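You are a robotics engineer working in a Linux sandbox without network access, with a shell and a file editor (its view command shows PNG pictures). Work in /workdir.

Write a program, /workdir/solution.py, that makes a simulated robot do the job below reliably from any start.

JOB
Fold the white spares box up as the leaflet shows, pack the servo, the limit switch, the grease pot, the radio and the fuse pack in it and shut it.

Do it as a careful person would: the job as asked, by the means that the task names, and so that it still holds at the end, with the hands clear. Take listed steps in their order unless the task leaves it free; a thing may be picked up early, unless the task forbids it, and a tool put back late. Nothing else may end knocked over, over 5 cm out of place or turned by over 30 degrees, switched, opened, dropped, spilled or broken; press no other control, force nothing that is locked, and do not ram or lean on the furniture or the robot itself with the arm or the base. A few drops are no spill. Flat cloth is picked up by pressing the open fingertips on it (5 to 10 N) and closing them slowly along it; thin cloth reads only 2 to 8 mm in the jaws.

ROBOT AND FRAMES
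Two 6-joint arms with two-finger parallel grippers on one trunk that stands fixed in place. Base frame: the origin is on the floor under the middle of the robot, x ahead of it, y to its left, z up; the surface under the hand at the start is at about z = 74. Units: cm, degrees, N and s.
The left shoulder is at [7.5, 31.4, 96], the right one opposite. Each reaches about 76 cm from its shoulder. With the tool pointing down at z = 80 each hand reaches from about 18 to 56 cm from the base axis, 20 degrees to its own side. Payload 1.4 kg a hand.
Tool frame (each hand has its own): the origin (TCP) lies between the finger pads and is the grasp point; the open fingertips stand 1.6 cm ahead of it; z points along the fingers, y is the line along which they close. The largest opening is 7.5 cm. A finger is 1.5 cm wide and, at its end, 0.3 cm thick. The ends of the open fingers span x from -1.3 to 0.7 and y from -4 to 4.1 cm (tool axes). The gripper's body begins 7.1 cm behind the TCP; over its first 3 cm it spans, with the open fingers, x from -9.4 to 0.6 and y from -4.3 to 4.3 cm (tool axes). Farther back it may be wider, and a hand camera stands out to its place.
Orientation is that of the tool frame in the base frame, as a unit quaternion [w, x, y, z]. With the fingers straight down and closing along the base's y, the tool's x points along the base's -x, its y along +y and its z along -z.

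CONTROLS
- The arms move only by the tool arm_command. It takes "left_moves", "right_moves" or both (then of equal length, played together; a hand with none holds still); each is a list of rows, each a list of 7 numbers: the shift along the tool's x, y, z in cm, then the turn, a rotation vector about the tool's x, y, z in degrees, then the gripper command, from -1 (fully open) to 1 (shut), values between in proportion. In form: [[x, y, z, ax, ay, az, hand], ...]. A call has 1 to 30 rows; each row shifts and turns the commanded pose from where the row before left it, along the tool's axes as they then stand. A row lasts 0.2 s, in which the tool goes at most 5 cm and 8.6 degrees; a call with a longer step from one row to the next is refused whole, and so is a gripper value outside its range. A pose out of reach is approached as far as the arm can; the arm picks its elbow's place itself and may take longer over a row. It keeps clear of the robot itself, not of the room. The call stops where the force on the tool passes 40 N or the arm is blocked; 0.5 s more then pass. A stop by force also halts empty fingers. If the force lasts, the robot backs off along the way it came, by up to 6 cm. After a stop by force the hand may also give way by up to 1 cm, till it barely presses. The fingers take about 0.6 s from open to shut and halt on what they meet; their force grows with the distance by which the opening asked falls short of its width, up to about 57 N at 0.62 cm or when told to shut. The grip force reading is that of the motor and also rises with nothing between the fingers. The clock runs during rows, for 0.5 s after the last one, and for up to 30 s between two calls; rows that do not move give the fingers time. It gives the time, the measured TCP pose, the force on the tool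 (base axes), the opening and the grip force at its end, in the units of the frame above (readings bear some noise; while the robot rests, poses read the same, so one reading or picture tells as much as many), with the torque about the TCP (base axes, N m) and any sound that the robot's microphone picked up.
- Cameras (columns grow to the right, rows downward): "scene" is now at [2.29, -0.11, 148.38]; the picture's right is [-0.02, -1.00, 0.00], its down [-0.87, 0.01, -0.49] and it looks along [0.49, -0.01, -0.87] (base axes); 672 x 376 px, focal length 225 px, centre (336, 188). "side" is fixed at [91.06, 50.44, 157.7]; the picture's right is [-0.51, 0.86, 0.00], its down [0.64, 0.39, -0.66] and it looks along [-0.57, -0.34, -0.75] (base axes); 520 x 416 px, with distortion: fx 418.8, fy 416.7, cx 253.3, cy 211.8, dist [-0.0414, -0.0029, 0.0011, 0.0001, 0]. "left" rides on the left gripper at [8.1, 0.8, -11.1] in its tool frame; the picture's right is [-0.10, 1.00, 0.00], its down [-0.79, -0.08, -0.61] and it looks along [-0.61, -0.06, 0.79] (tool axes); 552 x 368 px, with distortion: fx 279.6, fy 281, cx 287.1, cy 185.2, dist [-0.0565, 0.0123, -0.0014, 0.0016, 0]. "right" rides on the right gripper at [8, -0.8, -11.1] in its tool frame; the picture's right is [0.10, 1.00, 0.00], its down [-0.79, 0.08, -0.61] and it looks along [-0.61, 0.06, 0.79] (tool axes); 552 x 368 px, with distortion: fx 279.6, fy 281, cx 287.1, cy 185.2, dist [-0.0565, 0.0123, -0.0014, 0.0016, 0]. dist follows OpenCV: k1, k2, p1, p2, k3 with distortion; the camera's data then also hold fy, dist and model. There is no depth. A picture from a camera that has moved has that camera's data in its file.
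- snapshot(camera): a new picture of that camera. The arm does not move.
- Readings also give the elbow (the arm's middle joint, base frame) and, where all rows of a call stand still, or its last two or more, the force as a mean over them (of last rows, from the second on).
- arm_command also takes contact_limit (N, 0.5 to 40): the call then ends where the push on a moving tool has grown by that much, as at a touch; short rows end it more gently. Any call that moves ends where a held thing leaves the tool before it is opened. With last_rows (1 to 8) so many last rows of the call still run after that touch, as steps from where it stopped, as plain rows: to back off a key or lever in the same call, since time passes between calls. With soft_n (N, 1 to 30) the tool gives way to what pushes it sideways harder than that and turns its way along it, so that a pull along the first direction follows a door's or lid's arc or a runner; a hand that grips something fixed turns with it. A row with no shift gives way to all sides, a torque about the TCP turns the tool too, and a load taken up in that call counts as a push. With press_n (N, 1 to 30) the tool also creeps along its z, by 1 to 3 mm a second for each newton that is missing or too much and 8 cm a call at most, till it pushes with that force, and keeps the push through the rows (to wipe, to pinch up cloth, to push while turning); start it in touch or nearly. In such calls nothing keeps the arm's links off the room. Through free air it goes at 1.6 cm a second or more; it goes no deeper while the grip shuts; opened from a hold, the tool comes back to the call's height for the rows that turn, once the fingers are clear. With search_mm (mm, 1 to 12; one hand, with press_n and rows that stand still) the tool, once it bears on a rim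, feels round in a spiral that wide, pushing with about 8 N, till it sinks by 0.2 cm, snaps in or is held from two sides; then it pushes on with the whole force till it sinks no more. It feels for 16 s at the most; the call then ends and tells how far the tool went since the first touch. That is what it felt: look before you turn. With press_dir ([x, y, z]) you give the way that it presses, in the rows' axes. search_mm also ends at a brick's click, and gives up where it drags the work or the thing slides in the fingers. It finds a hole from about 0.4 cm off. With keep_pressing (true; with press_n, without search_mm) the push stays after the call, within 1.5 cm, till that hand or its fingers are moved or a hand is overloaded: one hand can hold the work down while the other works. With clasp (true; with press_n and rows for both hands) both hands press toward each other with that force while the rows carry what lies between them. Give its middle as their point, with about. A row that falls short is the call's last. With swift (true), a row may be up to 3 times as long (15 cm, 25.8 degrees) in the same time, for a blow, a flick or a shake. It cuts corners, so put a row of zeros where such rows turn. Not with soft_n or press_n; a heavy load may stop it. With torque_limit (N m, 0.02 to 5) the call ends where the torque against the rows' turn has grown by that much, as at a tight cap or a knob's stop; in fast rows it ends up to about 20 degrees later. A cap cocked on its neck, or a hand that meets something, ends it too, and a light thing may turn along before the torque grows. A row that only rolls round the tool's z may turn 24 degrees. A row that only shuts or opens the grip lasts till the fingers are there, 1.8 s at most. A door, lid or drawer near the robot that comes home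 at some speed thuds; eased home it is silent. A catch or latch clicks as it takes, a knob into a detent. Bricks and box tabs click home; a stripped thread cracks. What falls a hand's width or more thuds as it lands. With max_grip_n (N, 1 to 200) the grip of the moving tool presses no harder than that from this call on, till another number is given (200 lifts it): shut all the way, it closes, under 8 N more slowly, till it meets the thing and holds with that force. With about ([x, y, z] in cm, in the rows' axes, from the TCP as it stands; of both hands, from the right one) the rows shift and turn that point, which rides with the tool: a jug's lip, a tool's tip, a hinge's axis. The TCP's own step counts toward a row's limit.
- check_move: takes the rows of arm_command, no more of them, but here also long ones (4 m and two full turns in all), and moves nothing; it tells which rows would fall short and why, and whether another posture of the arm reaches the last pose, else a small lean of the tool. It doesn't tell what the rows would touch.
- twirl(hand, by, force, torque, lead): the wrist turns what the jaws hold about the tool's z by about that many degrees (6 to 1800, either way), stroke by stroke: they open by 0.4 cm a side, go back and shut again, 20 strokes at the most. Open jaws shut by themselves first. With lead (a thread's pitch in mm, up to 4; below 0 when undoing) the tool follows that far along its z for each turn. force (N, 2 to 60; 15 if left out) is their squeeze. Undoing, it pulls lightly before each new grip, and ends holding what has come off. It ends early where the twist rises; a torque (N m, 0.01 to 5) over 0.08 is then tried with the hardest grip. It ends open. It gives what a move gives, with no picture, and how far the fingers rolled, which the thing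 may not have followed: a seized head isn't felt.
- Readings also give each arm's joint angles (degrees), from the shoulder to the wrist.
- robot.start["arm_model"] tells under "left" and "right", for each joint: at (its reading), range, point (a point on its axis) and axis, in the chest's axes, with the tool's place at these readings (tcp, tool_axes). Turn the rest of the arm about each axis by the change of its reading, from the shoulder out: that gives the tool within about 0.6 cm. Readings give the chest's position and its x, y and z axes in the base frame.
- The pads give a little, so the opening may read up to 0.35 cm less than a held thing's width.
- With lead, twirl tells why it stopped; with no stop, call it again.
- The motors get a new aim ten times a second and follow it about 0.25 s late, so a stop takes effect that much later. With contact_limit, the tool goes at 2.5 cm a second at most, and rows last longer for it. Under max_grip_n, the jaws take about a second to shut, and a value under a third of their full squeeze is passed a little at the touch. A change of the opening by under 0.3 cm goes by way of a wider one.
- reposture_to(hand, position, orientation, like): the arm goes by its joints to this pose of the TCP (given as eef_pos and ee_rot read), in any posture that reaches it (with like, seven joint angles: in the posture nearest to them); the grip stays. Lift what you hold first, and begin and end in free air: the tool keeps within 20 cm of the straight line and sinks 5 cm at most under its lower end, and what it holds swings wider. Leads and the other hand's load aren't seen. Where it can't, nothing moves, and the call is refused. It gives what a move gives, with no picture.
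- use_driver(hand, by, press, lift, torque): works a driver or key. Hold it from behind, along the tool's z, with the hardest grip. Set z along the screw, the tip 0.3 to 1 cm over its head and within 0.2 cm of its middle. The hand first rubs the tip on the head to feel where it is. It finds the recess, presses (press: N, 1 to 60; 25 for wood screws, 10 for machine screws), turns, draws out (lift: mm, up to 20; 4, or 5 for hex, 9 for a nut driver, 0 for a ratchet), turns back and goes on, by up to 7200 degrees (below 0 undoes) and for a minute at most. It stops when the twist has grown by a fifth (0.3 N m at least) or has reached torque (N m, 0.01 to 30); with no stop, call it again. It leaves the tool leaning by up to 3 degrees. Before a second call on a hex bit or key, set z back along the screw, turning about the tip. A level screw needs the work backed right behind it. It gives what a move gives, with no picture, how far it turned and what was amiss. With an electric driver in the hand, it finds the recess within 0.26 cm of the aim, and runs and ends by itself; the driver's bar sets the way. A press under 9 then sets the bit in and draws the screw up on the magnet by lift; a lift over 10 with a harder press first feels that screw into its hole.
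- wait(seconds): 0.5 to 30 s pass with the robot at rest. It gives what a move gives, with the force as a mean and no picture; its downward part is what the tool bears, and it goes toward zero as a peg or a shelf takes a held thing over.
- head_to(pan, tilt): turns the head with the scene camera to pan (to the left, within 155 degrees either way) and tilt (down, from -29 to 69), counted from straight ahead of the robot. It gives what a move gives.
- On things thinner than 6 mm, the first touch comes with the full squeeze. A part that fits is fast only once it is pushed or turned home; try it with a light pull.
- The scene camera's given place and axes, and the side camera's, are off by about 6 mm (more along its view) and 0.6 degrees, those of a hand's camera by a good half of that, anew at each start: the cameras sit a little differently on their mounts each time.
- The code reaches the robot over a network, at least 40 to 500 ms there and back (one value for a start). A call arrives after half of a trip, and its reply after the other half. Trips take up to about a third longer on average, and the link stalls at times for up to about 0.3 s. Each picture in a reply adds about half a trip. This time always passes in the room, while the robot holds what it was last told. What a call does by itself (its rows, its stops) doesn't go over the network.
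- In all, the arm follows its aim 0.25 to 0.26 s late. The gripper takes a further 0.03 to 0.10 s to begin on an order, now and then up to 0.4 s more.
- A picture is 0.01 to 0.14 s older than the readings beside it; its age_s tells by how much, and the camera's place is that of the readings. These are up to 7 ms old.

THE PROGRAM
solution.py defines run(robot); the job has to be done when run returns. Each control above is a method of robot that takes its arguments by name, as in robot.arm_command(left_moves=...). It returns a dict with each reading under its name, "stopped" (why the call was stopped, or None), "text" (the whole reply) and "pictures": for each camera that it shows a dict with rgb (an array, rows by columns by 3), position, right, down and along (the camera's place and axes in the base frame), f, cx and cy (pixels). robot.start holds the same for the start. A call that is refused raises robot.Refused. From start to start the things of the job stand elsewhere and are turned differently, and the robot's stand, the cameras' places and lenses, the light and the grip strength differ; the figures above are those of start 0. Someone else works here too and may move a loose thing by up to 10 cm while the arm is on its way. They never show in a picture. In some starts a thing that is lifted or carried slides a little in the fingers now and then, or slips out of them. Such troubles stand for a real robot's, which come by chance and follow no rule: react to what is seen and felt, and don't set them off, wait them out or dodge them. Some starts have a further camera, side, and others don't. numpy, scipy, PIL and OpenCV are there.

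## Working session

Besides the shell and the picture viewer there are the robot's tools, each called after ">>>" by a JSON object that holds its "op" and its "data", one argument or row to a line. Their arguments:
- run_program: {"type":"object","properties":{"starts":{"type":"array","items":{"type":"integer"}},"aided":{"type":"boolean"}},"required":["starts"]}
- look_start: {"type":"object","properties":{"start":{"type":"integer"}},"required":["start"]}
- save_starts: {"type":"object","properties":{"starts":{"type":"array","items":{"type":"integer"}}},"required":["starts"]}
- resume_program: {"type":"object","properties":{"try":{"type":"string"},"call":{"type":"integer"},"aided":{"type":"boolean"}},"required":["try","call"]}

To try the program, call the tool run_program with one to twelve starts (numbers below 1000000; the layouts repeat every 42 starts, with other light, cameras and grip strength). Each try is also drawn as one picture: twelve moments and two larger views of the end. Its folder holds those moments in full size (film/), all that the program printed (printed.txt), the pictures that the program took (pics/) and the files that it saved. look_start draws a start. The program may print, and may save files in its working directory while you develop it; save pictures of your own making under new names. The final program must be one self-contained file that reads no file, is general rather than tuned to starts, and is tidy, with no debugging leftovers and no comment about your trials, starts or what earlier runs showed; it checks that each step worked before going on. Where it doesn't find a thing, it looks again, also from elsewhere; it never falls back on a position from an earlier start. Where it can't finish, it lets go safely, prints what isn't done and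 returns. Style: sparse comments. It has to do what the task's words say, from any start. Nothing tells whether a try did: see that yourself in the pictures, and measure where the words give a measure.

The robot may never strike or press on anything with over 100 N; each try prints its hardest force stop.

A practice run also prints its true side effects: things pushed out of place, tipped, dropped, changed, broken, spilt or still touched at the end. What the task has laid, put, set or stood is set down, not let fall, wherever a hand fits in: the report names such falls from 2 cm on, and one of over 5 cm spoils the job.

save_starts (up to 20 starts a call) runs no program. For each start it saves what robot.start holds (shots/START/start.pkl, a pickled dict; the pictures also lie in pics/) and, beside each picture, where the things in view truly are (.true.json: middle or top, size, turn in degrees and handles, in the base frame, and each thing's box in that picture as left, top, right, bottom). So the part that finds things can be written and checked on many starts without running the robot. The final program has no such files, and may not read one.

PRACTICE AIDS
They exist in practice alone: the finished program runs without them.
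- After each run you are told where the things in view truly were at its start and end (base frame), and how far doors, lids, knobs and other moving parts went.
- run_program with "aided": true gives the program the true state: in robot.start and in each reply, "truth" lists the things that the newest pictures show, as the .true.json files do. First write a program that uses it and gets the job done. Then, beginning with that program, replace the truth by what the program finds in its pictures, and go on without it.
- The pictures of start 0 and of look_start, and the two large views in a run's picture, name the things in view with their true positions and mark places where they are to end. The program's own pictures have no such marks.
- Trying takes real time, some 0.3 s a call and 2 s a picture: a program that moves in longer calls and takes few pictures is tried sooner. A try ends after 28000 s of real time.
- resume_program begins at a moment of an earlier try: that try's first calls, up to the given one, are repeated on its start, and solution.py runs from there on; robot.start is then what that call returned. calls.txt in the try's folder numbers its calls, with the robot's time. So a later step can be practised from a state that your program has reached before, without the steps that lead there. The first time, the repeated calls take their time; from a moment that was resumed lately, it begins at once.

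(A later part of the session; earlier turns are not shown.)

View /workdir/v/a.png

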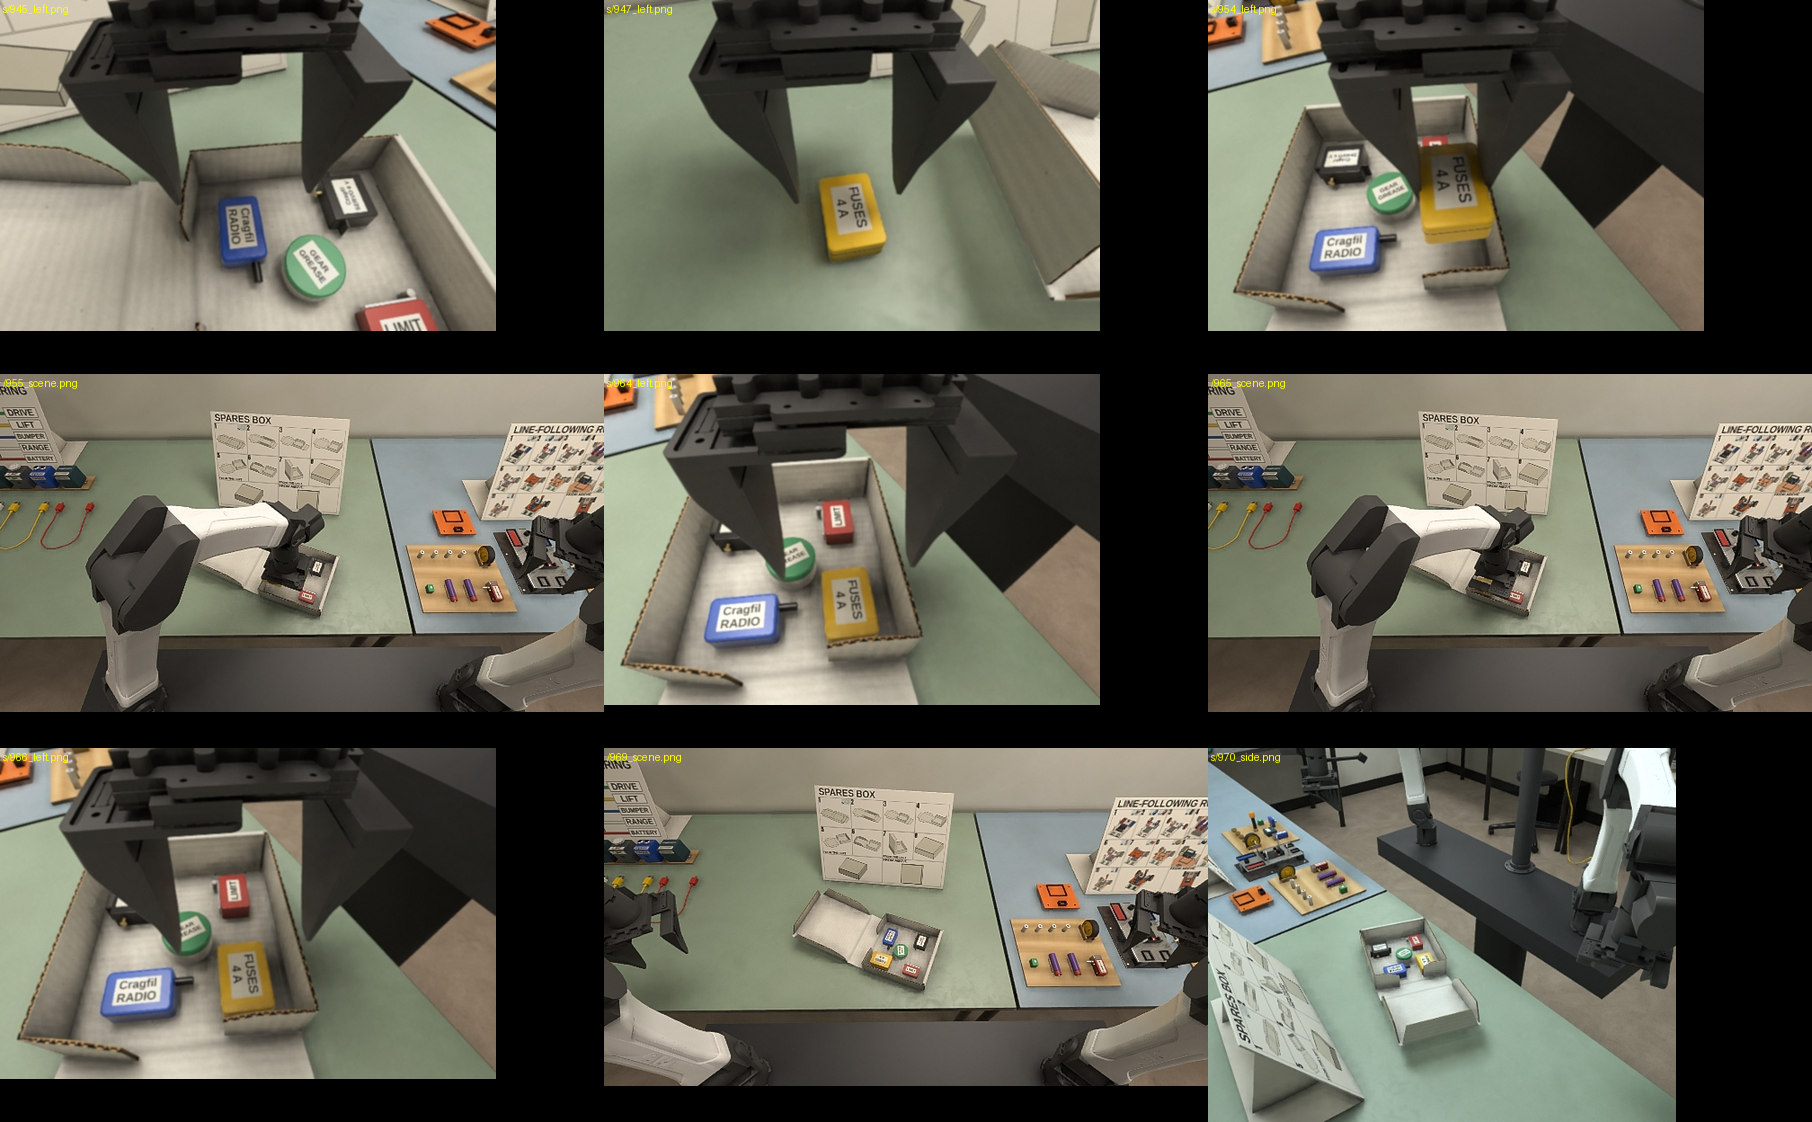

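```bash
cd /workdir; wc -l src/*.py exp/h.py; cat src/lid.py; cat exp/e33.py; cat exp/e32.py
```

```text
  194 src/base.py
   82 src/bench.py
   81 src/calib.py
  353 src/folds.py
  221 src/items.py
   49 src/lid.py
  109 src/model.py
  270 src/motion.py
   87 src/parts.py
  118 src/plan.py
   53 src/scene.py
  189 src/track.py
  115 exp/h.py
 1921 total


def lid_pose(back, lid):
    return panel_poses({'back': back, 'lid': lid})[NAMES.index('lid')]


def hoisting_ways(arm):
    """The hand takes a wing, leaning back, and turns with the lid as it raises it."""
    ways = []
    for (c, s), v, side, lean, most in itertools.product(SIDES.items(), (19.5, 23), (1, -1), (0, 15, 28, 38), (45, 55, 65)):
        grip = hand_pose(np.eye(4), (s * 8.3, v, 2.3), side, 0, lean * side)
        poses = [lid_pose(a, 0) @ grip for a in np.linspace(0, most, 5)] + [shift(0, 0, 3) @ grip]
        ways.append(Way((65 - most) / 4 + max(most - lean - 25, 0), poses, 3.0, ['wing' + c], only=arm, fixed=[0, -1], most=most))
    return ways


def closing_ways(arm, start):
    """Shut jaws go behind the lid's end and follow it over. They slide toward the hinge, and then toward the flap."""
    slopes = np.linspace(start, 180, 23)
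    backs, reaches = np.interp(slopes, (0, 100, 180), (0, 90, 90)), np.interp(slopes, (75, 110, 180), (2.5, 5.5, 1.8))
    lids = np.array([lid_pose(b, a - b) for a, b in zip(slopes, backs)])
    cloud, finger = hand_cloud(0.0)
    ways = []
    for twist, side, first, last, u in itertools.product((-90, -45, 0, 45), (1, -1), (40, 27, 15), (0, 20), (-3, 0, 3)):
        poses = []
        for slope, lid, reach in zip(slopes, lids, reaches):
            lean = np.interp(slope, (90, 170), (first, last))
            along = max(slope, 90 - lean)
            tip = apply(lid, (u, 31.35, 0)) - reach * vec(0, cos(along), sin(along))
            tip += np.interp(slope + lean, (90, 120), (0.6, 0.1)) * vec(0, sin(along), -cos(along))
            poses.append(pose(rot((-lean, 0, 0)), tip) @ hand_pose(np.eye(4), (0, 0, 0), side, twist=twist))
        Q = spread(np.linalg.inv(lids) @ poses, cloud)
        if (np.maximum(-Q[..., 2], Q[..., 1] - 31.4) > np.where(finger, -0.7, 1)).all():
            entry = shift(0, 3.5, 0) @ poses[0]
            ways.append(Way(abs(u) / 3 + (40 - first) / 20, [shift(0, 0, 6) @ entry, entry, *poses], 0.0, NAMES, only=arm,
                            fixed=[0, 1], slopes=slopes))
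    return ways


def steadying_ways(arm):
    """The jaws take the front wall. Later the hand leans away: one finger backs the wall, the other guides the flap in."""
    H = hinge_frame('front')
    ways = []
    for u, side, pitch in itertools.product((-4, 0, 4), (1, -1), (-12, 0, 12, 24)):
        grip = hand_pose(H, (-0.34, u, 3.6), side, 0, pitch)
        guide = hand_pose(H, (0.2, u, 4.1), side, -40, pitch, at=TIP + vec(0, side * 1.1, 0))
        poses = [grip, shift(0, 0, 3) @ grip, guide, shift(0, -1.5, 4) @ guide]
        ways.append(Way(abs(u) / 4 + abs(pitch) / 12, poses, 3.0, NAMES, only=arm))
    return ways
def steady(j,way):
    j.approach(way.arm,j.B@way.poses[0],3,3.0); j.jaws(way.arm,0,rest=4,max_grip_n=200); way.arm.busy=True
def ok(j,ws): return j.best([w for w in ws if w.clearance(j.angles)>0.7])
@guarded
def run(robot):
    j=restore(Folder,robot,'runs/060_start13/ck_hoisted.pkl',783); L,R=j.arms
    for a in j.arms: a.update(j.robot.last)
    j.let_go(R,3.0); R.busy=False
    way,st=j.choose(closing_ways(L,j.angles['back']+j.angles['lid']-2),steadying_ways(R)); steady(j,st)
    save(j,'steady')
    P=j.B@way.poses
    j.travel({L:P[0]},j.height(),0.0)
    j.go(L,P[1],speed=8); j.settle(L)
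    stage=0
    for k,(T,slope) in enumerate(zip(P[2:],way.slopes)):
        if slope>116 and stage==0:
            stage=1; j.take(j.robot.wait(seconds=4)); j.go(R,(j.B@st.poses[2],2.2),speed=5); j.settle(R); snap(j,'side')
        if slope>174 and stage==1:
            stage=2; snap(j,'side','right'); j.go(R,j.B@st.poses[3],speed=5)
        j.go(L,T,speed=5)
        if slope>125: snap(j,'side')
    j.press(L,(4,4),0.3)
    j.take(j.robot.wait(seconds=5)); snap(j,'side')
    j.lift_off(L,6); j.take(j.robot.wait(seconds=3)); snap(j,'side','scene'); print(time.ctime())
def steady(j,way):
    j.approach(way.arm,j.B@way.poses[0],3,3.0); j.jaws(way.arm,0,rest=4,max_grip_n=200); way.arm.busy=True
def ok(j,ws): return j.best([w for w in ws if w.clearance(j.angles)>0.7])
@guarded
def run(robot):
    j=restore(Folder,robot,'runs/057_start13/ck_flaps.pkl',737); L,R=j.arms
    for a in j.arms: a.update(j.robot.last); a.busy=False
    j.loose={}
    j.look(slide=2.5); print(time.ctime())
    j.watch=('back','lid','flap','wing+','wing-','back ear+','back ear-'); j.frame=np.eye(4)
    steady(j,ok(j,steadying_ways(R)))
    for n in ('back ear+','back ear-'):
        ws=ear_ways(n,j.angles,160)
        for w in ws: w.only=L
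        way=ok(j,ws)
        j.approach(L,j.B@way.poses[0],3,3.0); j.jaws(L,0,rest=4,max_grip_n=200)
        j.bend(L,way.H,j.angles[n],160,92,4)
        j.look(L,changed={n:(40,120)})
    save(j,'ears2')
    way=ok(j,hoisting_ways(L)); print(way.most,way.poses[0][:3,3])
    j.approach(L,j.B@way.poses[0],3,3.0)
    j.jaws(L,0,rest=4,max_grip_n=200)
    grip=inv(j.B)@L.goal
    for a in np.linspace(0,way.most,7)[1:]:
        j.go(L,j.B@lid_pose(a,0)@grip,speed=6)
    j.take(j.robot.wait(seconds=5)); snap(j,'side')
    j.go(L,*[j.B@lid_pose(a,0)@grip for a in np.linspace(way.most,0.45*way.most,5)[1:]],speed=6)
    j.jaws(L,2.5,rest=2); j.go(L,L.goal@shift(0,0,-4))
    j.park(L)
    j.look(changed={'back':(0,60),'lid':(0,60)},slide=2.5); snap(j,'side')
    save(j,'hoisted')
    if j.robot.T['back']<10: return
    ws=closing_ways(L,j.angles['back']+j.angles['lid']-2); way=ok(j,ws)
    if not way:
        j.let_go(R,3.0); R.busy=False; way,st=j.choose(ws,steadying_ways(R)); steady(j,st)
    print('close',way and way.cost)
    if not way: return
    P=j.B@way.poses
    j.travel({L:P[0]},j.height(),0.0)
    j.go(L,P[1],speed=8); j.settle(L)
    held=True
    for k,(T,slope) in enumerate(zip(P[2:],way.slopes)):
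        if slope>118 and held:
            held=False; j.jaws(R,3,rest=2); j.go(R,shift(0,0,2.5)@R.goal); j.go(R,j.B@shift(0,-6,0)@inv(j.B)@R.goal)
            stop=j.best(backstop_ways(R)); j.go(R,(j.B@stop.poses[1],OPEN),j.B@stop.poses[0]); j.settle(R)
        j.go(L,T,speed=5)
        if k%5==4: snap(j,'side')
    snap(j,'side','scene')
    j.press(L,(4,4),0.3)
    j.take(j.robot.wait(seconds=5)); snap(j,'side')
    j.lift_off(L,6); j.take(j.robot.wait(seconds=3)); snap(j,'side','scene'); print(time.ctime())
```

```bash
cd /workdir; cat src/model.py src/motion.py
```

```text
CARD = 0.28
WALL = 4.92
SIDES = {'+': 1, '-': -1}


def both(points):
    return points + [(-u, v) for u, v in points[::-1]]


def blank_panels():
    """For each panel of the flat blank: its parent, the middle of its crease, the way outward and its outline.

    The box frame lies on the table under the middle of the floor, with v toward the lid and u across.
    """
    panels = {
        'floor': (None, (0, 0), (0, 1), both([(8.65, -9.15), (8.65, 9.15)])),
        'front': ('floor', (0, -9.15), (0, -1), both([(8.65, -9.15), (8.65, -14.07)])),
        'roll': ('front', (0, -14.07), (0, -1), both([(8.3, -14.07), (8.3, -14.75)])),
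        'inner': ('roll', (0, -14.75), (0, -1),
                  both([(8.3, -14.75), (8.3, -19.3), (6.5, -19.3), (6.3, -19.6), (3.1, -19.6), (2.9, -19.3)])),
        'back': ('floor', (0, 9.15), (0, 1), both([(8.65, 9.15), (8.65, 14.04)])),
        'lid': ('back', (0, 14.04), (0, 1), both([(8.2, 14.04), (8.2, 31.35)])),
        'flap': ('lid', (0, 31.35), (0, 1), both([(7.8, 31.35), (6.7, 35.4)]))}
    for c, s in SIDES.items():
        for name, parent, crease, out, outline in (
                ('side', 'floor', (8.65, 0), (1, 0), [(8.65, -8.8), (13.57, -8.8), (13.57, 8.8), (8.65, 8.8)]),
                ('front ear', 'side' + c, (11.1, -8.8), (0, -1),
                 [(8.9, -8.8), (13.3, -8.8), (13.3, -12.8), (12.3, -14.7), (8.9, -14.7)]),
                ('back ear', 'side' + c, (11.1, 8.8), (0, 1),
                 [(8.9, 8.8), (13.3, 8.8), (13.3, 12.5), (12.3, 14.4), (8.9, 14.4)]),
                ('wing', 'lid', (8.2, 23), (1, 0),
                 [(8.2, 14.65), (9.4, 15.15), (10.6, 16.3), (11.6, 17.7), (12.4, 19.2), (12.4, 29.2), (8.2, 30.65)])):
            panels[name + c] = (parent, (s * crease[0], crease[1]), (s * out[0], out[1]),
                                [(s * u, v) for u, v in outline])
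    return panels


PANELS = blank_panels()
NAMES = list(PANELS)
HINGES = [name for name in NAMES if name not in ('floor', 'inner')]
SLOTS = [[(s * 2.85, -8.62), (s * 6.55, -8.62), (s * 6.55, -8.17), (s * 2.85, -8.17)] for s in (1, -1)]


def panel_poses(angles):
    """Where each panel's flat coordinates lie in the box frame. The roll-over's two creases share its angle."""
    poses = {'floor': np.eye(4)}
    for name in NAMES[1:]:
        parent, crease, (a, b), _ = PANELS[name]
        angle = angles.get('roll', 0) / 2 if name in ('roll', 'inner') else angles.get(name, 0)
        poses[name] = poses[parent] @ turn_about(vec(*crease, CARD / 2), vec(b, -a, 0) * angle)
    return np.array([poses[n] for n in NAMES])


def family(name):
    return [name] + [m for n in NAMES if PANELS[n][0] == name for m in family(n)]


def rim_points(step=0.45):
    """Points along all outlines: panel, place, way outward and the panel beyond (-1 at a cut edge)."""
    outlines = [np.array(PANELS[n][3], np.float32) for n in NAMES]
    found = []
    for i, outline, hole in [(i, o, False) for i, o in enumerate(outlines)] + [(0, np.float32(s), True) for s in SLOTS]:
        for a, b in zip(outline, np.roll(outline, -1, 0)):
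            length = np.linalg.norm(b - a)
            if length < 0.8:
                continue
            out = vec(b[1] - a[1], a[0] - b[0]) / length
            if (cv2.pointPolygonTest(outline, tuple(map(float, (a + b) / 2 + 0.05 * out)), False) > 0) != hole:
                out = -out
            n = max(1, int(length / step))
            for s in (np.arange(n) + 0.5) / n:
                p = a + s * (b - a)
                beyond = [j for j, o in enumerate(outlines)
                          if j != i and cv2.pointPolygonTest(o, tuple(map(float, p + 0.05 * out)), False) > 0]
                found.append((i, (*p, CARD / 2), (*out, 0), beyond[0] if beyond else -1))
    return [np.array(column) for column in zip(*found)]


RIM_PANEL, RIM_PLACE, RIM_OUT, RIM_BEYOND = rim_points()
HULLS = [cv2.convexHull(np.array(PANELS[n][3], np.float32), clockwise=False)[:, 0].astype(float) for n in NAMES]


def hidden(points, owner, eye, poses):
    """Which points of the box frame some panel hides from the eye."""
    result = np.zeros(len(points), bool)
    for i, (T, hull) in enumerate(zip(poses, HULLS)):
        P, E = apply(inv(T), points), apply(inv(T), eye)
        a, b = P[:, 2] - CARD / 2, E[2] - CARD / 2
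        crosses = (a * b < 0) & (owner != i)
        if crosses.any():
            X = P[crosses, :2] + (E[:2] - P[crosses, :2]) * (a / (a - b + 1e-12))[crosses, None]
            along = np.roll(hull, -1, 0) - hull
            along /= np.linalg.norm(along, axis=1)[:, None]
            D = X[:, None] - hull
            result[crosses] |= (along[:, 0] * D[..., 1] - along[:, 1] * D[..., 0] > -0.15).all(1)
    return result


def hinge_frame(name, angles=None):
    """A frame on a panel's crease, fixed to its parent: x is the way outward when flat, z the parent's inner side."""
    parent, crease, (a, b), _ = PANELS[name]
    return panel_poses(angles or {})[NAMES.index(parent)] @ planar(*crease, bearing(b, a)) @ shift(0.34 * (name == 'roll'), 0, 0)


def panel_length(name):
    _, crease, out, outline = PANELS[name]
    return 4.89 if name == 'roll' else float(((np.array(outline) - crease) @ out).max())


TIP = vec(0.2, 0, 1.52)
OPEN = 7.5
STIFFNESS = vec(470, 620, 450, 60, 24, 21)  # of the joints, in N cm a degree


def hand_pieces(width):
    """The corners of the hand's convex pieces in the tool frame: two fingers, body, camera and wrist."""
    w = width / 2
    finger = [(0.6, w, 1.6), (-0.3, w + 0.3, 1.6), (0.6, w + 1, -1.4), (-3.2, w + 0.6, -1.4), (-8.5, w + 1.6, -5.5),
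              (0.6, w + 1.6, -5.5), (0.6, w, -7), (-8.5, w, -7)]
    halves = [[(-9.4, 5.2, -7.1), (0.6, 5.2, -7.1), (-9.4, 5.2, -10), (0.6, 5.2, -10), (-8, 3, -14), (-0.8, 3, -14)],
              [(0.6, 1.5, -12), (6, 2.6, -9), (10.3, 2.6, -10), (9, 2.6, -14)],
              [(-8, 3, -14), (-0.8, 3, -14), (-8, 4, -27), (-0.8, 4, -27)]]
    mirror = vec(1, -1, 1)
    return [np.array(finger), finger * mirror] + [np.r_[half, half * mirror] for half in halves]


def hand_points(width):
    return np.concatenate(hand_pieces(width))


@functools.lru_cache(None)
def hand_cloud(width):
    """Points all over the hand, and which of them belong to the fingers."""
    clouds = []
    for corners in hand_pieces(width):
        P = np.concatenate([np.linspace(a, b, int(np.linalg.norm(b - a)) + 2) for a, b in itertools.combinations(corners, 2)])
        P = np.r_[corners, P]
        clouds.append(np.r_[corners, P[np.unique(np.floor(P / 2), axis=0, return_index=True)[1]]])
    cloud = np.concatenate(clouds)
    return cloud, np.arange(len(cloud)) < len(clouds[0]) + len(clouds[1])


def spread(poses, points):
    """The points carried by each of an array of poses."""
    return points @ np.swapaxes(poses[..., :3, :3], -1, -2) + poses[..., None, :3, 3]


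def hand_pose(frame, tip, side, roll=0.0, pitch=0.0, twist=0.0, at=TIP):
    """A tool pose in some frame: the jaws close along its x and the camera is toward side times its y.

    roll leans the hand's body toward -x and pitch leans it toward the camera; twist turns it all about the upright.
    """
    R = rot((0, 0, twist)) @ rot((0, -roll, 0)) @ rot((-side * pitch, 0, 0)) @ rot((0, 0, 90 * side)) @ rot((180, 0, 0))
    return frame @ pose(R, np.asarray(tip, float) - R @ at)


def reading(reply, hand):
    w, x, y, z = reply[hand + '_ee_rot']
    return pose(Rotation.from_quat([x, y, z, w]).as_matrix(), reply[hand + '_eef_pos'])


class Arm:
    """One arm. goal and now are true poses; aim and read are what the robot takes them for."""

    def __init__(self, hand, start):
        self.hand = hand
        self.side = 1 if hand == 'left' else -1
        self.chain = Chain(start['arm_model'][hand], pose(np.array(start['chest axes']).T, start['chest position']))
        self.offsets = np.zeros(6)
        self.mount_error = np.eye(4)
        self.update(start)
        self.start_afresh()
        self.opening = OPEN
        self.busy = False

    def update(self, reply):
        self.read = reading(reply, self.hand)
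        self.joints = reply[self.hand + '_joint angles']
        self.q = np.array(self.joints)[self.chain.used]
        self.width = reply[self.hand + '_width']
        self.squeeze = reply[self.hand + '_gripper_force']
        self.force = np.array(reply[self.hand + '_wrist_force'])

    def start_afresh(self):
        self.aim, self.goal, self.trim, self.load = self.read, self.now, np.zeros(3), np.zeros(2)
        self.unsure = True

    def correction(self, q, offsets):
        return self.chain.forward(q + offsets) @ inv(self.chain.forward(q))

    @property
    def now(self):
        return self.correction(self.q, self.offsets) @ self.read

    def command(self):
        """The aim that brings the hand to its goal while the two fingertips bear down with their load."""
        q = self.chain.inverse(self.goal)[0]
        _, points, axes = self.chain.frames(q)
        tips = apply(self.goal, TIP + np.outer((-1, 1), (0, self.opening / 2, 0)))
        torque = sum((np.cross(tip - points, (0, 0, load)) * axes).sum(1) for tip, load in zip(tips, self.load))
        return shift(*self.trim) @ self.correction(q, -self.offsets - torque / STIFFNESS) @ self.goal

    def rows(self, track):
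        rows = []
        for self.goal, self.opening, self.load in track:
            step = inv(self.aim) @ self.command()
            move, turn = step[:3, 3], unrot(step[:3, :3])
            move = move * min(1, 4.95 / (np.linalg.norm(move) + 1e-9))
            turn = turn * min(1, 8.55 / (np.linalg.norm(turn) + 1e-9))
            self.aim = self.aim @ pose(rot(turn), move)
            rows.append([float(x) for x in (*move, *turn, np.clip(1 - 2 * self.opening / OPEN, -1, 1))])
        return rows

    def balls(self):
        """Balls (x, y, z, radius) that fill the arm from shoulder to wrist."""
        joints = self.chain.frames(self.q + self.offsets)[1][1:5]
        return [(*p, 4.5) for a, b in zip(joints, joints[1:]) for p in np.linspace(a, b, 12)]

    def room(self, poses, width=OPEN):
        """For each pose, the degrees left to the nearest limit; below 0 where the robot's own body is in the way."""
        q, room = self.chain.inverse(poses)
        room = np.minimum(room, self.chain.hi[3] - q[..., 3] + self.offsets[3])
        P = spread(poses, hand_points(width))
        trunk = np.maximum(P[..., 0] - 16.5, P[..., 2] - 93).min(-1)
        shoulder = (np.linalg.norm(P[..., :2] - self.chain.points[0, :2], axis=-1) - 11).min(-1)
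        return np.minimum(room, 4 * np.minimum(trunk, shoulder))


class Rig:
    """Both arms and the cameras."""

    def __init__(self, robot):
        self.robot = robot
        self.arms = [Arm(h, robot.start) for h in HANDS]
        self.scene_error = np.eye(4)
        self.heard = ''

    def other(self, arm):
        return self.arms[self.arms[0] is arm]

    def take(self, reply):
        for arm in self.arms:
            arm.update(reply)
        self.heard += reply.get('heard') or ''
        return reply

    def play(self, tracks, carrying=False, **options):
        """Runs lists of (true pose, opening, load), one entry a row. Returns why it ended early, or None."""
        n = max(len(t) for t in tracks.values())
        tracks = {arm: t + [t[-1]] * (n - len(t)) for arm, t in tracks.items()}
        first, repeats = 0, 2
        while first < n:
            moves = {arm.hand + '_moves': arm.rows(track[first:first + 30]) for arm, track in tracks.items()}
            reply = self.take(self.robot.arm_command(**moves, **options))
            trouble = reply['stopped']
            for arm in self.arms:
                short = [line for line in reply['text'].split('\n') if line.startswith(arm.hand + ' hand')]
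                if reply['stopped'] or short and (np.array(apart(arm.aim, arm.read)) > (2, 5)).any():
                    arm.start_afresh()
                    trouble = trouble or short[0]
                arm.unsure |= bool(short)
            lost = re.search(r'row (\d+).*held thing left', trouble or '')
            if trouble and (carrying or not lost):
                return trouble
            repeats -= bool(lost)
            first += int(lost.group(1)) - (repeats >= 0) if lost else 30
        return None

    def track(self, arm, goals, speed, width=None, rest=0, load=None):
        """Rows through the goals at speed cm a second, the opening going evenly to each (pose, opening)."""
        rows, A, w = [], arm.goal, arm.opening if width is None else width
        for goal in goals:
            B, w1 = goal if isinstance(goal, tuple) else (goal, w)
            cm, degrees = apart(A, B)
            n = max(1, int(np.ceil(max(5 * cm / speed, degrees / min(7.5, speed)) - 0.05)))
            rows += [(blend(A, B, i / n), w + (w1 - w) * i / n) for i in range(1, n + 1)]
            A, w = B, w1
        rows += [(A, w)] * rest
        loads = np.linspace(arm.load, arm.load if load is None else load, len(rows) + 1)[1:]
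        return [(*row, share) for row, share in zip(rows, loads)]

    def go(self, arm, *goals, speed=10.0, width=None, rest=0, load=None, **options):
        return self.play({arm: self.track(arm, goals, speed, width, rest, load)}, **options)

    def jaws(self, arm, width, rest=3, **options):
        return self.go(arm, width=width, rest=rest, **options)

    def settle(self, arm, within=0.12):
        """Trims the aim till the hand stands where it was sent."""
        gain, last = 0.9, np.zeros(3)
        for _ in range(3):
            miss = apply(arm.goal, TIP) - apply(arm.now, TIP)
            if np.abs(miss).max() < within:
                break
            gain, last = gain * (0.45 if miss @ last < -0.4 * last @ last else 1), miss
            arm.trim = np.clip(arm.trim + gain * miss, -1.2, 1.2)
            self.go(arm, rest=1)

    def press(self, arm, load, gap=0.0):
        """Lowers the hand by the gap that is left, and makes its two fingertips bear down with these forces."""
        stopped = gap and self.go(arm, shift(0, 0, -gap - 0.15) @ arm.goal, speed=2.5)
        deeper = 0.02 * (sum(load) - max(arm.load.sum(), arm.force[2]))
        stopped = stopped or self.go(arm, shift(0, 0, -deeper) @ arm.goal, load=np.array(load, float), rest=3)
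        for _ in range(3):
            if stopped or abs(self.sinking(arm)) < 0.14:
                break
            stopped = self.go(arm, shift(0, 0, -self.sinking(arm)) @ arm.goal, speed=2.5)
        return stopped

    def sinking(self, arm):
        """How much deeper a hand has to go to bear down with its load."""
        return float(np.clip((arm.load.sum() - arm.force[2]) / 22, -0.3, 0.3))

    def route(self, arm, goal, height, width):
        """Rows up to where all of the hand is above height, over by the joints, and down to the goal."""
        def raised(T, extra=0.0):
            lift = max(0, TABLE + height + extra - apply(T, hand_points(OPEN))[:, 2].min())
            T = shift(0, 0, lift) @ T
            inward = unit(np.r_[arm.chain.points[0, :2] - T[:2, 3], 0])
            for back in np.arange(0, 12, 0.5):
                if arm.chain.inverse(shift(*back * inward) @ T)[1] > 2.5:
                    break
            return shift(*back * inward) @ T

        for extra in (0, 2, 4, 7):
            A, B = raised(arm.goal, extra), raised(goal, extra)
            qa, qb = arm.chain.inverse(np.array([A, B]))[0]
            n = int(np.ceil(max(apart(A, B)[0] / 1.5, np.abs(qb - qa).max() / 3, 1)))
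            way = [arm.chain.forward(qa + (qb - qa) * i / n) for i in range(1, n + 1)]
            if min(apply(T, hand_points(OPEN))[:, 2].min() for T in way) > TABLE + height - 1:
                break
        kept = [A]
        for T, after in zip(way, way[1:]):
            cm, degrees = apart(kept[-1], after)
            if cm > 4.2 or degrees > 7.5:
                kept.append(T)
        rows = self.track(arm, [A], 14)
        n = int(np.ceil(apart(B, goal)[0] / 2.2)) + 1
        way = kept[1:] + [blend(B, goal, 1 - (1 - i / n) ** 1.6) for i in range(n + 1)]
        return rows + [(T, arm.opening if width is None else width, np.zeros(2)) for T in way]

    def pin_aim(self, arm):
        """Rows are steps from the commanded pose; after a stop this makes that pose known again."""
        arm.start_afresh()
        x, y, z, w = map(float, Rotation.from_matrix(arm.aim[:3, :3]).as_quat())
        try:
            self.take(self.robot.reposture_to(hand=arm.hand, position=arm.aim[:3, 3].tolist(), orientation=[w, x, y, z],
                                              like=list(arm.joints)))
            arm.unsure = False
        except self.robot.Refused as e:
            print('REFUSED', e)

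    def travel(self, goals, height, width=None):
        """Takes each arm to its goal over everything that is lower than height."""
        for _ in range(3):
            for arm in goals:
                arm.trim = np.zeros(3)
                if arm.unsure:
                    self.pin_aim(arm)
            self.play({arm: self.route(arm, goal, height, width) for arm, goal in goals.items()})
            goals = {arm: goal for arm, goal in goals.items() if (np.array(apart(arm.now, goal)) > (1.8, 5)).any()}
            if not goals:
                return
            for arm in goals:
                arm.start_afresh()
        raise Trouble('a hand did not get where it was sent')

    def picture(self, arm=None):
        """A picture from an arm's camera or else from the head's, with its pose corrected."""
        name = arm.hand if arm else 'scene'
        picture = Picture(self.robot.snapshot(camera=name)['pictures'][name])
        if arm:
            picture.T = arm.correction(arm.q, arm.offsets) @ picture.given @ arm.mount_error
        else:
            picture.T = picture.given @ self.scene_error
        picture.balls = [ball for other in self.arms if other is not arm for ball in other.balls()]
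        return picture
```

```bash
cd /workdir; cat src/plan.py src/bench.py
```

```text
class Way:
    """One way to do a step: the hand's key poses in the box frame, what it costs and how it is carried out."""

    def __init__(self, cost, poses, width, touches=(), bears=None, **details):
        self.cost, self.poses, self.width, self.touches, self.bears = cost, np.array(poses), width, touches, bears
        self.arm = self.only = None
        self.fixed, self.margin = slice(None), 0.7
        self.__dict__.update(details)

    def clearance(self, angles):
        """How near the hand comes to the table and to the panels that it isn't meant to touch."""
        cloud, finger = hand_cloud(self.width)
        P = spread(self.poses[self.fixed], cloud)
        least = P[:, ~finger, 2].min()
        for name, T, hull in zip(NAMES, panel_poses(angles), HULLS):
            if T[2, 2] < 0.995 or apply(T, vec(*hull[0], 0))[2] > 1:
                Q = apply(inv(T), P[:, ~finger] if name in self.touches else P)
                out = np.maximum(np.r_[hull.min(0), 0] - Q, Q - np.r_[hull.max(0), CARD])
                least = min(least, np.linalg.norm(np.maximum(out, 0), axis=-1).min())
        return least

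    def clear(self, angles):
        return self.clearance(angles) > self.margin


def footprint(angles):
    """Points along the outlines of all panels, in the box frame."""
    T = panel_poses(angles)[RIM_PANEL[::3]]
    return np.einsum('nij,nj->ni', T[:, :3, :3], RIM_PLACE[::3]) + T[:, :3, 3]


def standing_walls(angles):
    return [name for name in ('side+', 'side-') if angles[name] > 50] + ['front'] * int(angles['roll'] > 165)


class Planner(Bench):
    """Chooses among the ways to do a step, and shifts the box where none is in reach."""

    def __init__(self, robot):
        super().__init__(robot)
        self.loose = {}
        self.bounds = None

    def claim_space(self):
        """The box may be moved within the span of the blank and the parts, but no farther from the robot."""
        P = apply(self.B, footprint({}))
        ys = np.r_[P[:, 1], [T[1, 3] for T in self.loose.values()]]
        self.bounds = (vec(15, ys.min() - 1), vec(P[:, 0].max() + 1.5, ys.max() + 1))

    def part_gap(self, P, but=()):
        return gap_to({name: T for name, T in self.loose.items() if name not in but}, P)

    def costs(self, ways, boxes, margin):
        """The cost of each way with each arm at each pose of the box; infinite where it can't be done."""
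        table = np.full((len(boxes), len(ways), 2), np.inf)
        for j, way in enumerate(ways):
            poses = boxes[:, None] @ way.poses
            fine = self.part_gap(spread(poses, hand_points(way.width)), way.touches).min(1) > 0.6
            if way.bears is not None:
                fine &= spread(boxes, way.bears[None])[:, 0, 0] > self.edge + margin / 2
            for k, arm in enumerate(self.arms):
                if way.only in (None, arm):
                    room = arm.room(poses, way.width).min(1)
                    table[:, j, k] = np.where(fine & (room > margin), way.cost + 0.3 * np.maximum(12 - room, 0), np.inf)
        return table

    def places(self):
        """Poses to which the box can be slid, nearest first, with the cost of going there."""
        turns = np.arange(-42, 43, 6) if standing_walls(self.angles) else [0]
        steps = np.array(list(itertools.product(np.arange(-14, 9, 2), np.arange(-18, 19, 3), turns)))
        cost = np.linalg.norm(steps * vec(1, 0.8, 0.35), axis=1)
        x, y, yaw = self.B[0, 3], self.B[1, 3], yaw_of(self.B)
        rim = footprint(self.angles)
        weight = rim.mean(0)[None]
        start = self.part_gap(apply(self.B, rim))
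        for i in np.argsort(cost)[1:]:
            path = np.array([planar(*(vec(x, y, yaw) + s * steps[i]), TABLE) for s in (0.25, 0.5, 0.75, 1)])
            P = spread(path, rim)
            if (P[-1, :, :2] > self.bounds[0]).all() and (P[-1, :, :2] < self.bounds[1]).all() \
                    and min(path[-1, 0, 3], spread(path[-1], weight)[0, 0]) > self.edge + 8:
                yield path[-1], cost[i] + 8 * max(0, min(start, 1) - self.part_gap(P).min())

    def better_place(self, steps):
        best, least = None, np.inf
        places = self.places()
        while True:
            batch = list(itertools.islice(places, 60))
            if not batch or min(cost for _, cost in batch) > least:
                return best
            boxes = np.array([B for B, _ in batch])
            total = sum(self.costs(ways, boxes, 6).min((1, 2)) for ways in steps) + [cost for _, cost in batch]
            if total.min() < least:
                best, least = boxes[total.argmin()], total.min()

    def best(self, ways):
        """The best of the ways with the box where it is, or None."""
        table = self.costs(ways, self.B[None], 3)[0]
        if not np.isfinite(table).any():
            return None
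        j, k = np.unravel_index(table.argmin(), table.shape)
        ways[j].arm = self.arms[k]
        return ways[j]

    def choose(self, *steps, later=()):
        """The best way for each step. If the box has to move for them, it is put where the later steps can be done too."""
        steps, later = ([[w for w in step if w.clear(self.angles)] for step in s] for s in (steps, later))
        for _ in range(5 if all(steps) else 0):
            best = [self.best(ways) for ways in steps]
            if all(best) and self.B[0, 3] > self.edge + 6:
                return best if len(best) > 1 else best[0]
            goal = self.better_place(steps + [step for step in later if step]) if later else None
            goal = self.better_place(steps) if goal is None else goal
            if goal is None:
                break
            self.slide_box(goal)
        raise Trouble('no way was found to reach the box')


class Bench(Rig):
    """The robot together with what it knows of the box."""

    def __init__(self, robot):
        super().__init__(robot)
        self.B = None
        self.angles = {name: 0.0 for name in HINGES}
        self.edge = 0.0

    def rest_pose(self, arm):
        return hand_pose(np.eye(4), (25, 48 * arm.side, TABLE + 23), arm.side, twist=115 * arm.side)

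    def park(self, *arms):
        self.travel({arm: self.rest_pose(arm) for arm in arms or self.arms}, 16, OPEN)

    def find_blank(self):
        for pan, tilt in ((0, 57), (15, 50), (-15, 64)):
            self.take(self.robot.head_to(pan=pan, tilt=tilt))
            view = View(self.picture(), (0.6, 0.6))
            fit = max((Fit([view], B, {}, slide=3, reaches=(5, 3, 2)) for B in blank_guesses(view.picture)),
                      key=lambda f: f.merit)
            if fit.share() > 0.6:
                return fit.B
        raise Trouble('the flat box was not found')

    def survey(self):
        """Finds the blank and calibrates both arms and the head's camera on it."""
        self.park()
        B = self.find_blank()
        sightings, tips = [], []
        for arm in self.arms:
            pictures = []
            for goal in survey_poses(arm, B, 7):
                self.travel({arm: goal}, 5)
                pictures.append(self.picture(arm))
                seen = sight_blank(pictures[-1], B)
                if seen:
                    sightings.append((arm, arm.q, pictures[-1].given, *seen))
            if sum(s[0] is arm for s in sightings) < 4:
                raise Trouble('the hand cameras did not make out the blank')
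            mount = inv(arm.read) @ pictures[-1].given
            pixels = sight_tips(pictures, mount, arm.width)
            if pixels is not None:
                tips.append((arm, pictures[0], mount, arm.width, pixels))
            self.park(arm)
        self.B = calibrate(self.arms, sightings, tips, B)
        view = View(self.picture(), (0.7, 0.7))
        fit = Fit([view], self.B, {}, slide=0.01, reaches=(7, 5, 3, 2))
        self.scene_error = inv(view.picture.given) @ fit.cameras[0]
        self.edge = table_edge(self.picture(), self.B)

    def interpret(self, views, changed, slide):
        """Lays the box on the views: first its pose, by the panels that haven't moved, then the hinges that have."""
        moved = {n for name in changed for n in family(name)}
        among = [n for n in NAMES if n not in moved]
        angles = dict(self.angles)
        guesses = [self.B] + slid_poses(views if slide < 3 else views[-1:], self.B, angles, slide, 3 * slide + 2, among)
        if slide >= 3:
            guesses += [slid_poses(views, B, angles, 1.2, 4, among)[0] for B in guesses[1:]]
        fit = max((Fit(views, B, angles, slide=1.5, reaches=(6, 3), among=among) for B in guesses), key=lambda f: f.merit)
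        doubts = {n: 8 if n in changed else 2.5 for n in angles if n in changed or angles[n] > 2}
        options = likely_angles(views, fit.B, angles, changed) if changed else [angles]
        return max((Fit(views, fit.B, a, doubts, slide=0.5, reaches=(5, 3, 3)) for a in options), key=lambda f: f.worth(changed))

    def make_out(self, views, changed, slide):
        fit = self.interpret(views, changed, slide)
        if fit.share() < 0.7:
            fit = max(fit, self.interpret(views, changed, 7), key=lambda f: f.merit - 5 * apart(f.B, self.B)[0])
        return fit

    def look(self, *arms, changed=None, slide=1.5):
        """Updates the box's pose and angles. changed gives the range in which each moved hinge may now stand."""
        changed = changed or {}
        views = [View(self.picture(arm), (0.25, 0.12)) for arm in arms] + [View(self.picture(), (0.12, 0.2))]
        self.seen(views, changed, slide)
        fit = self.make_out(views, changed, slide)
        if fit.share() < 0.42:
            raise Trouble('the box was not made out')
        self.B, self.angles = planar(*fit.B[:2, 3], yaw_of(fit.B), TABLE), fit.angles
        return fit
```

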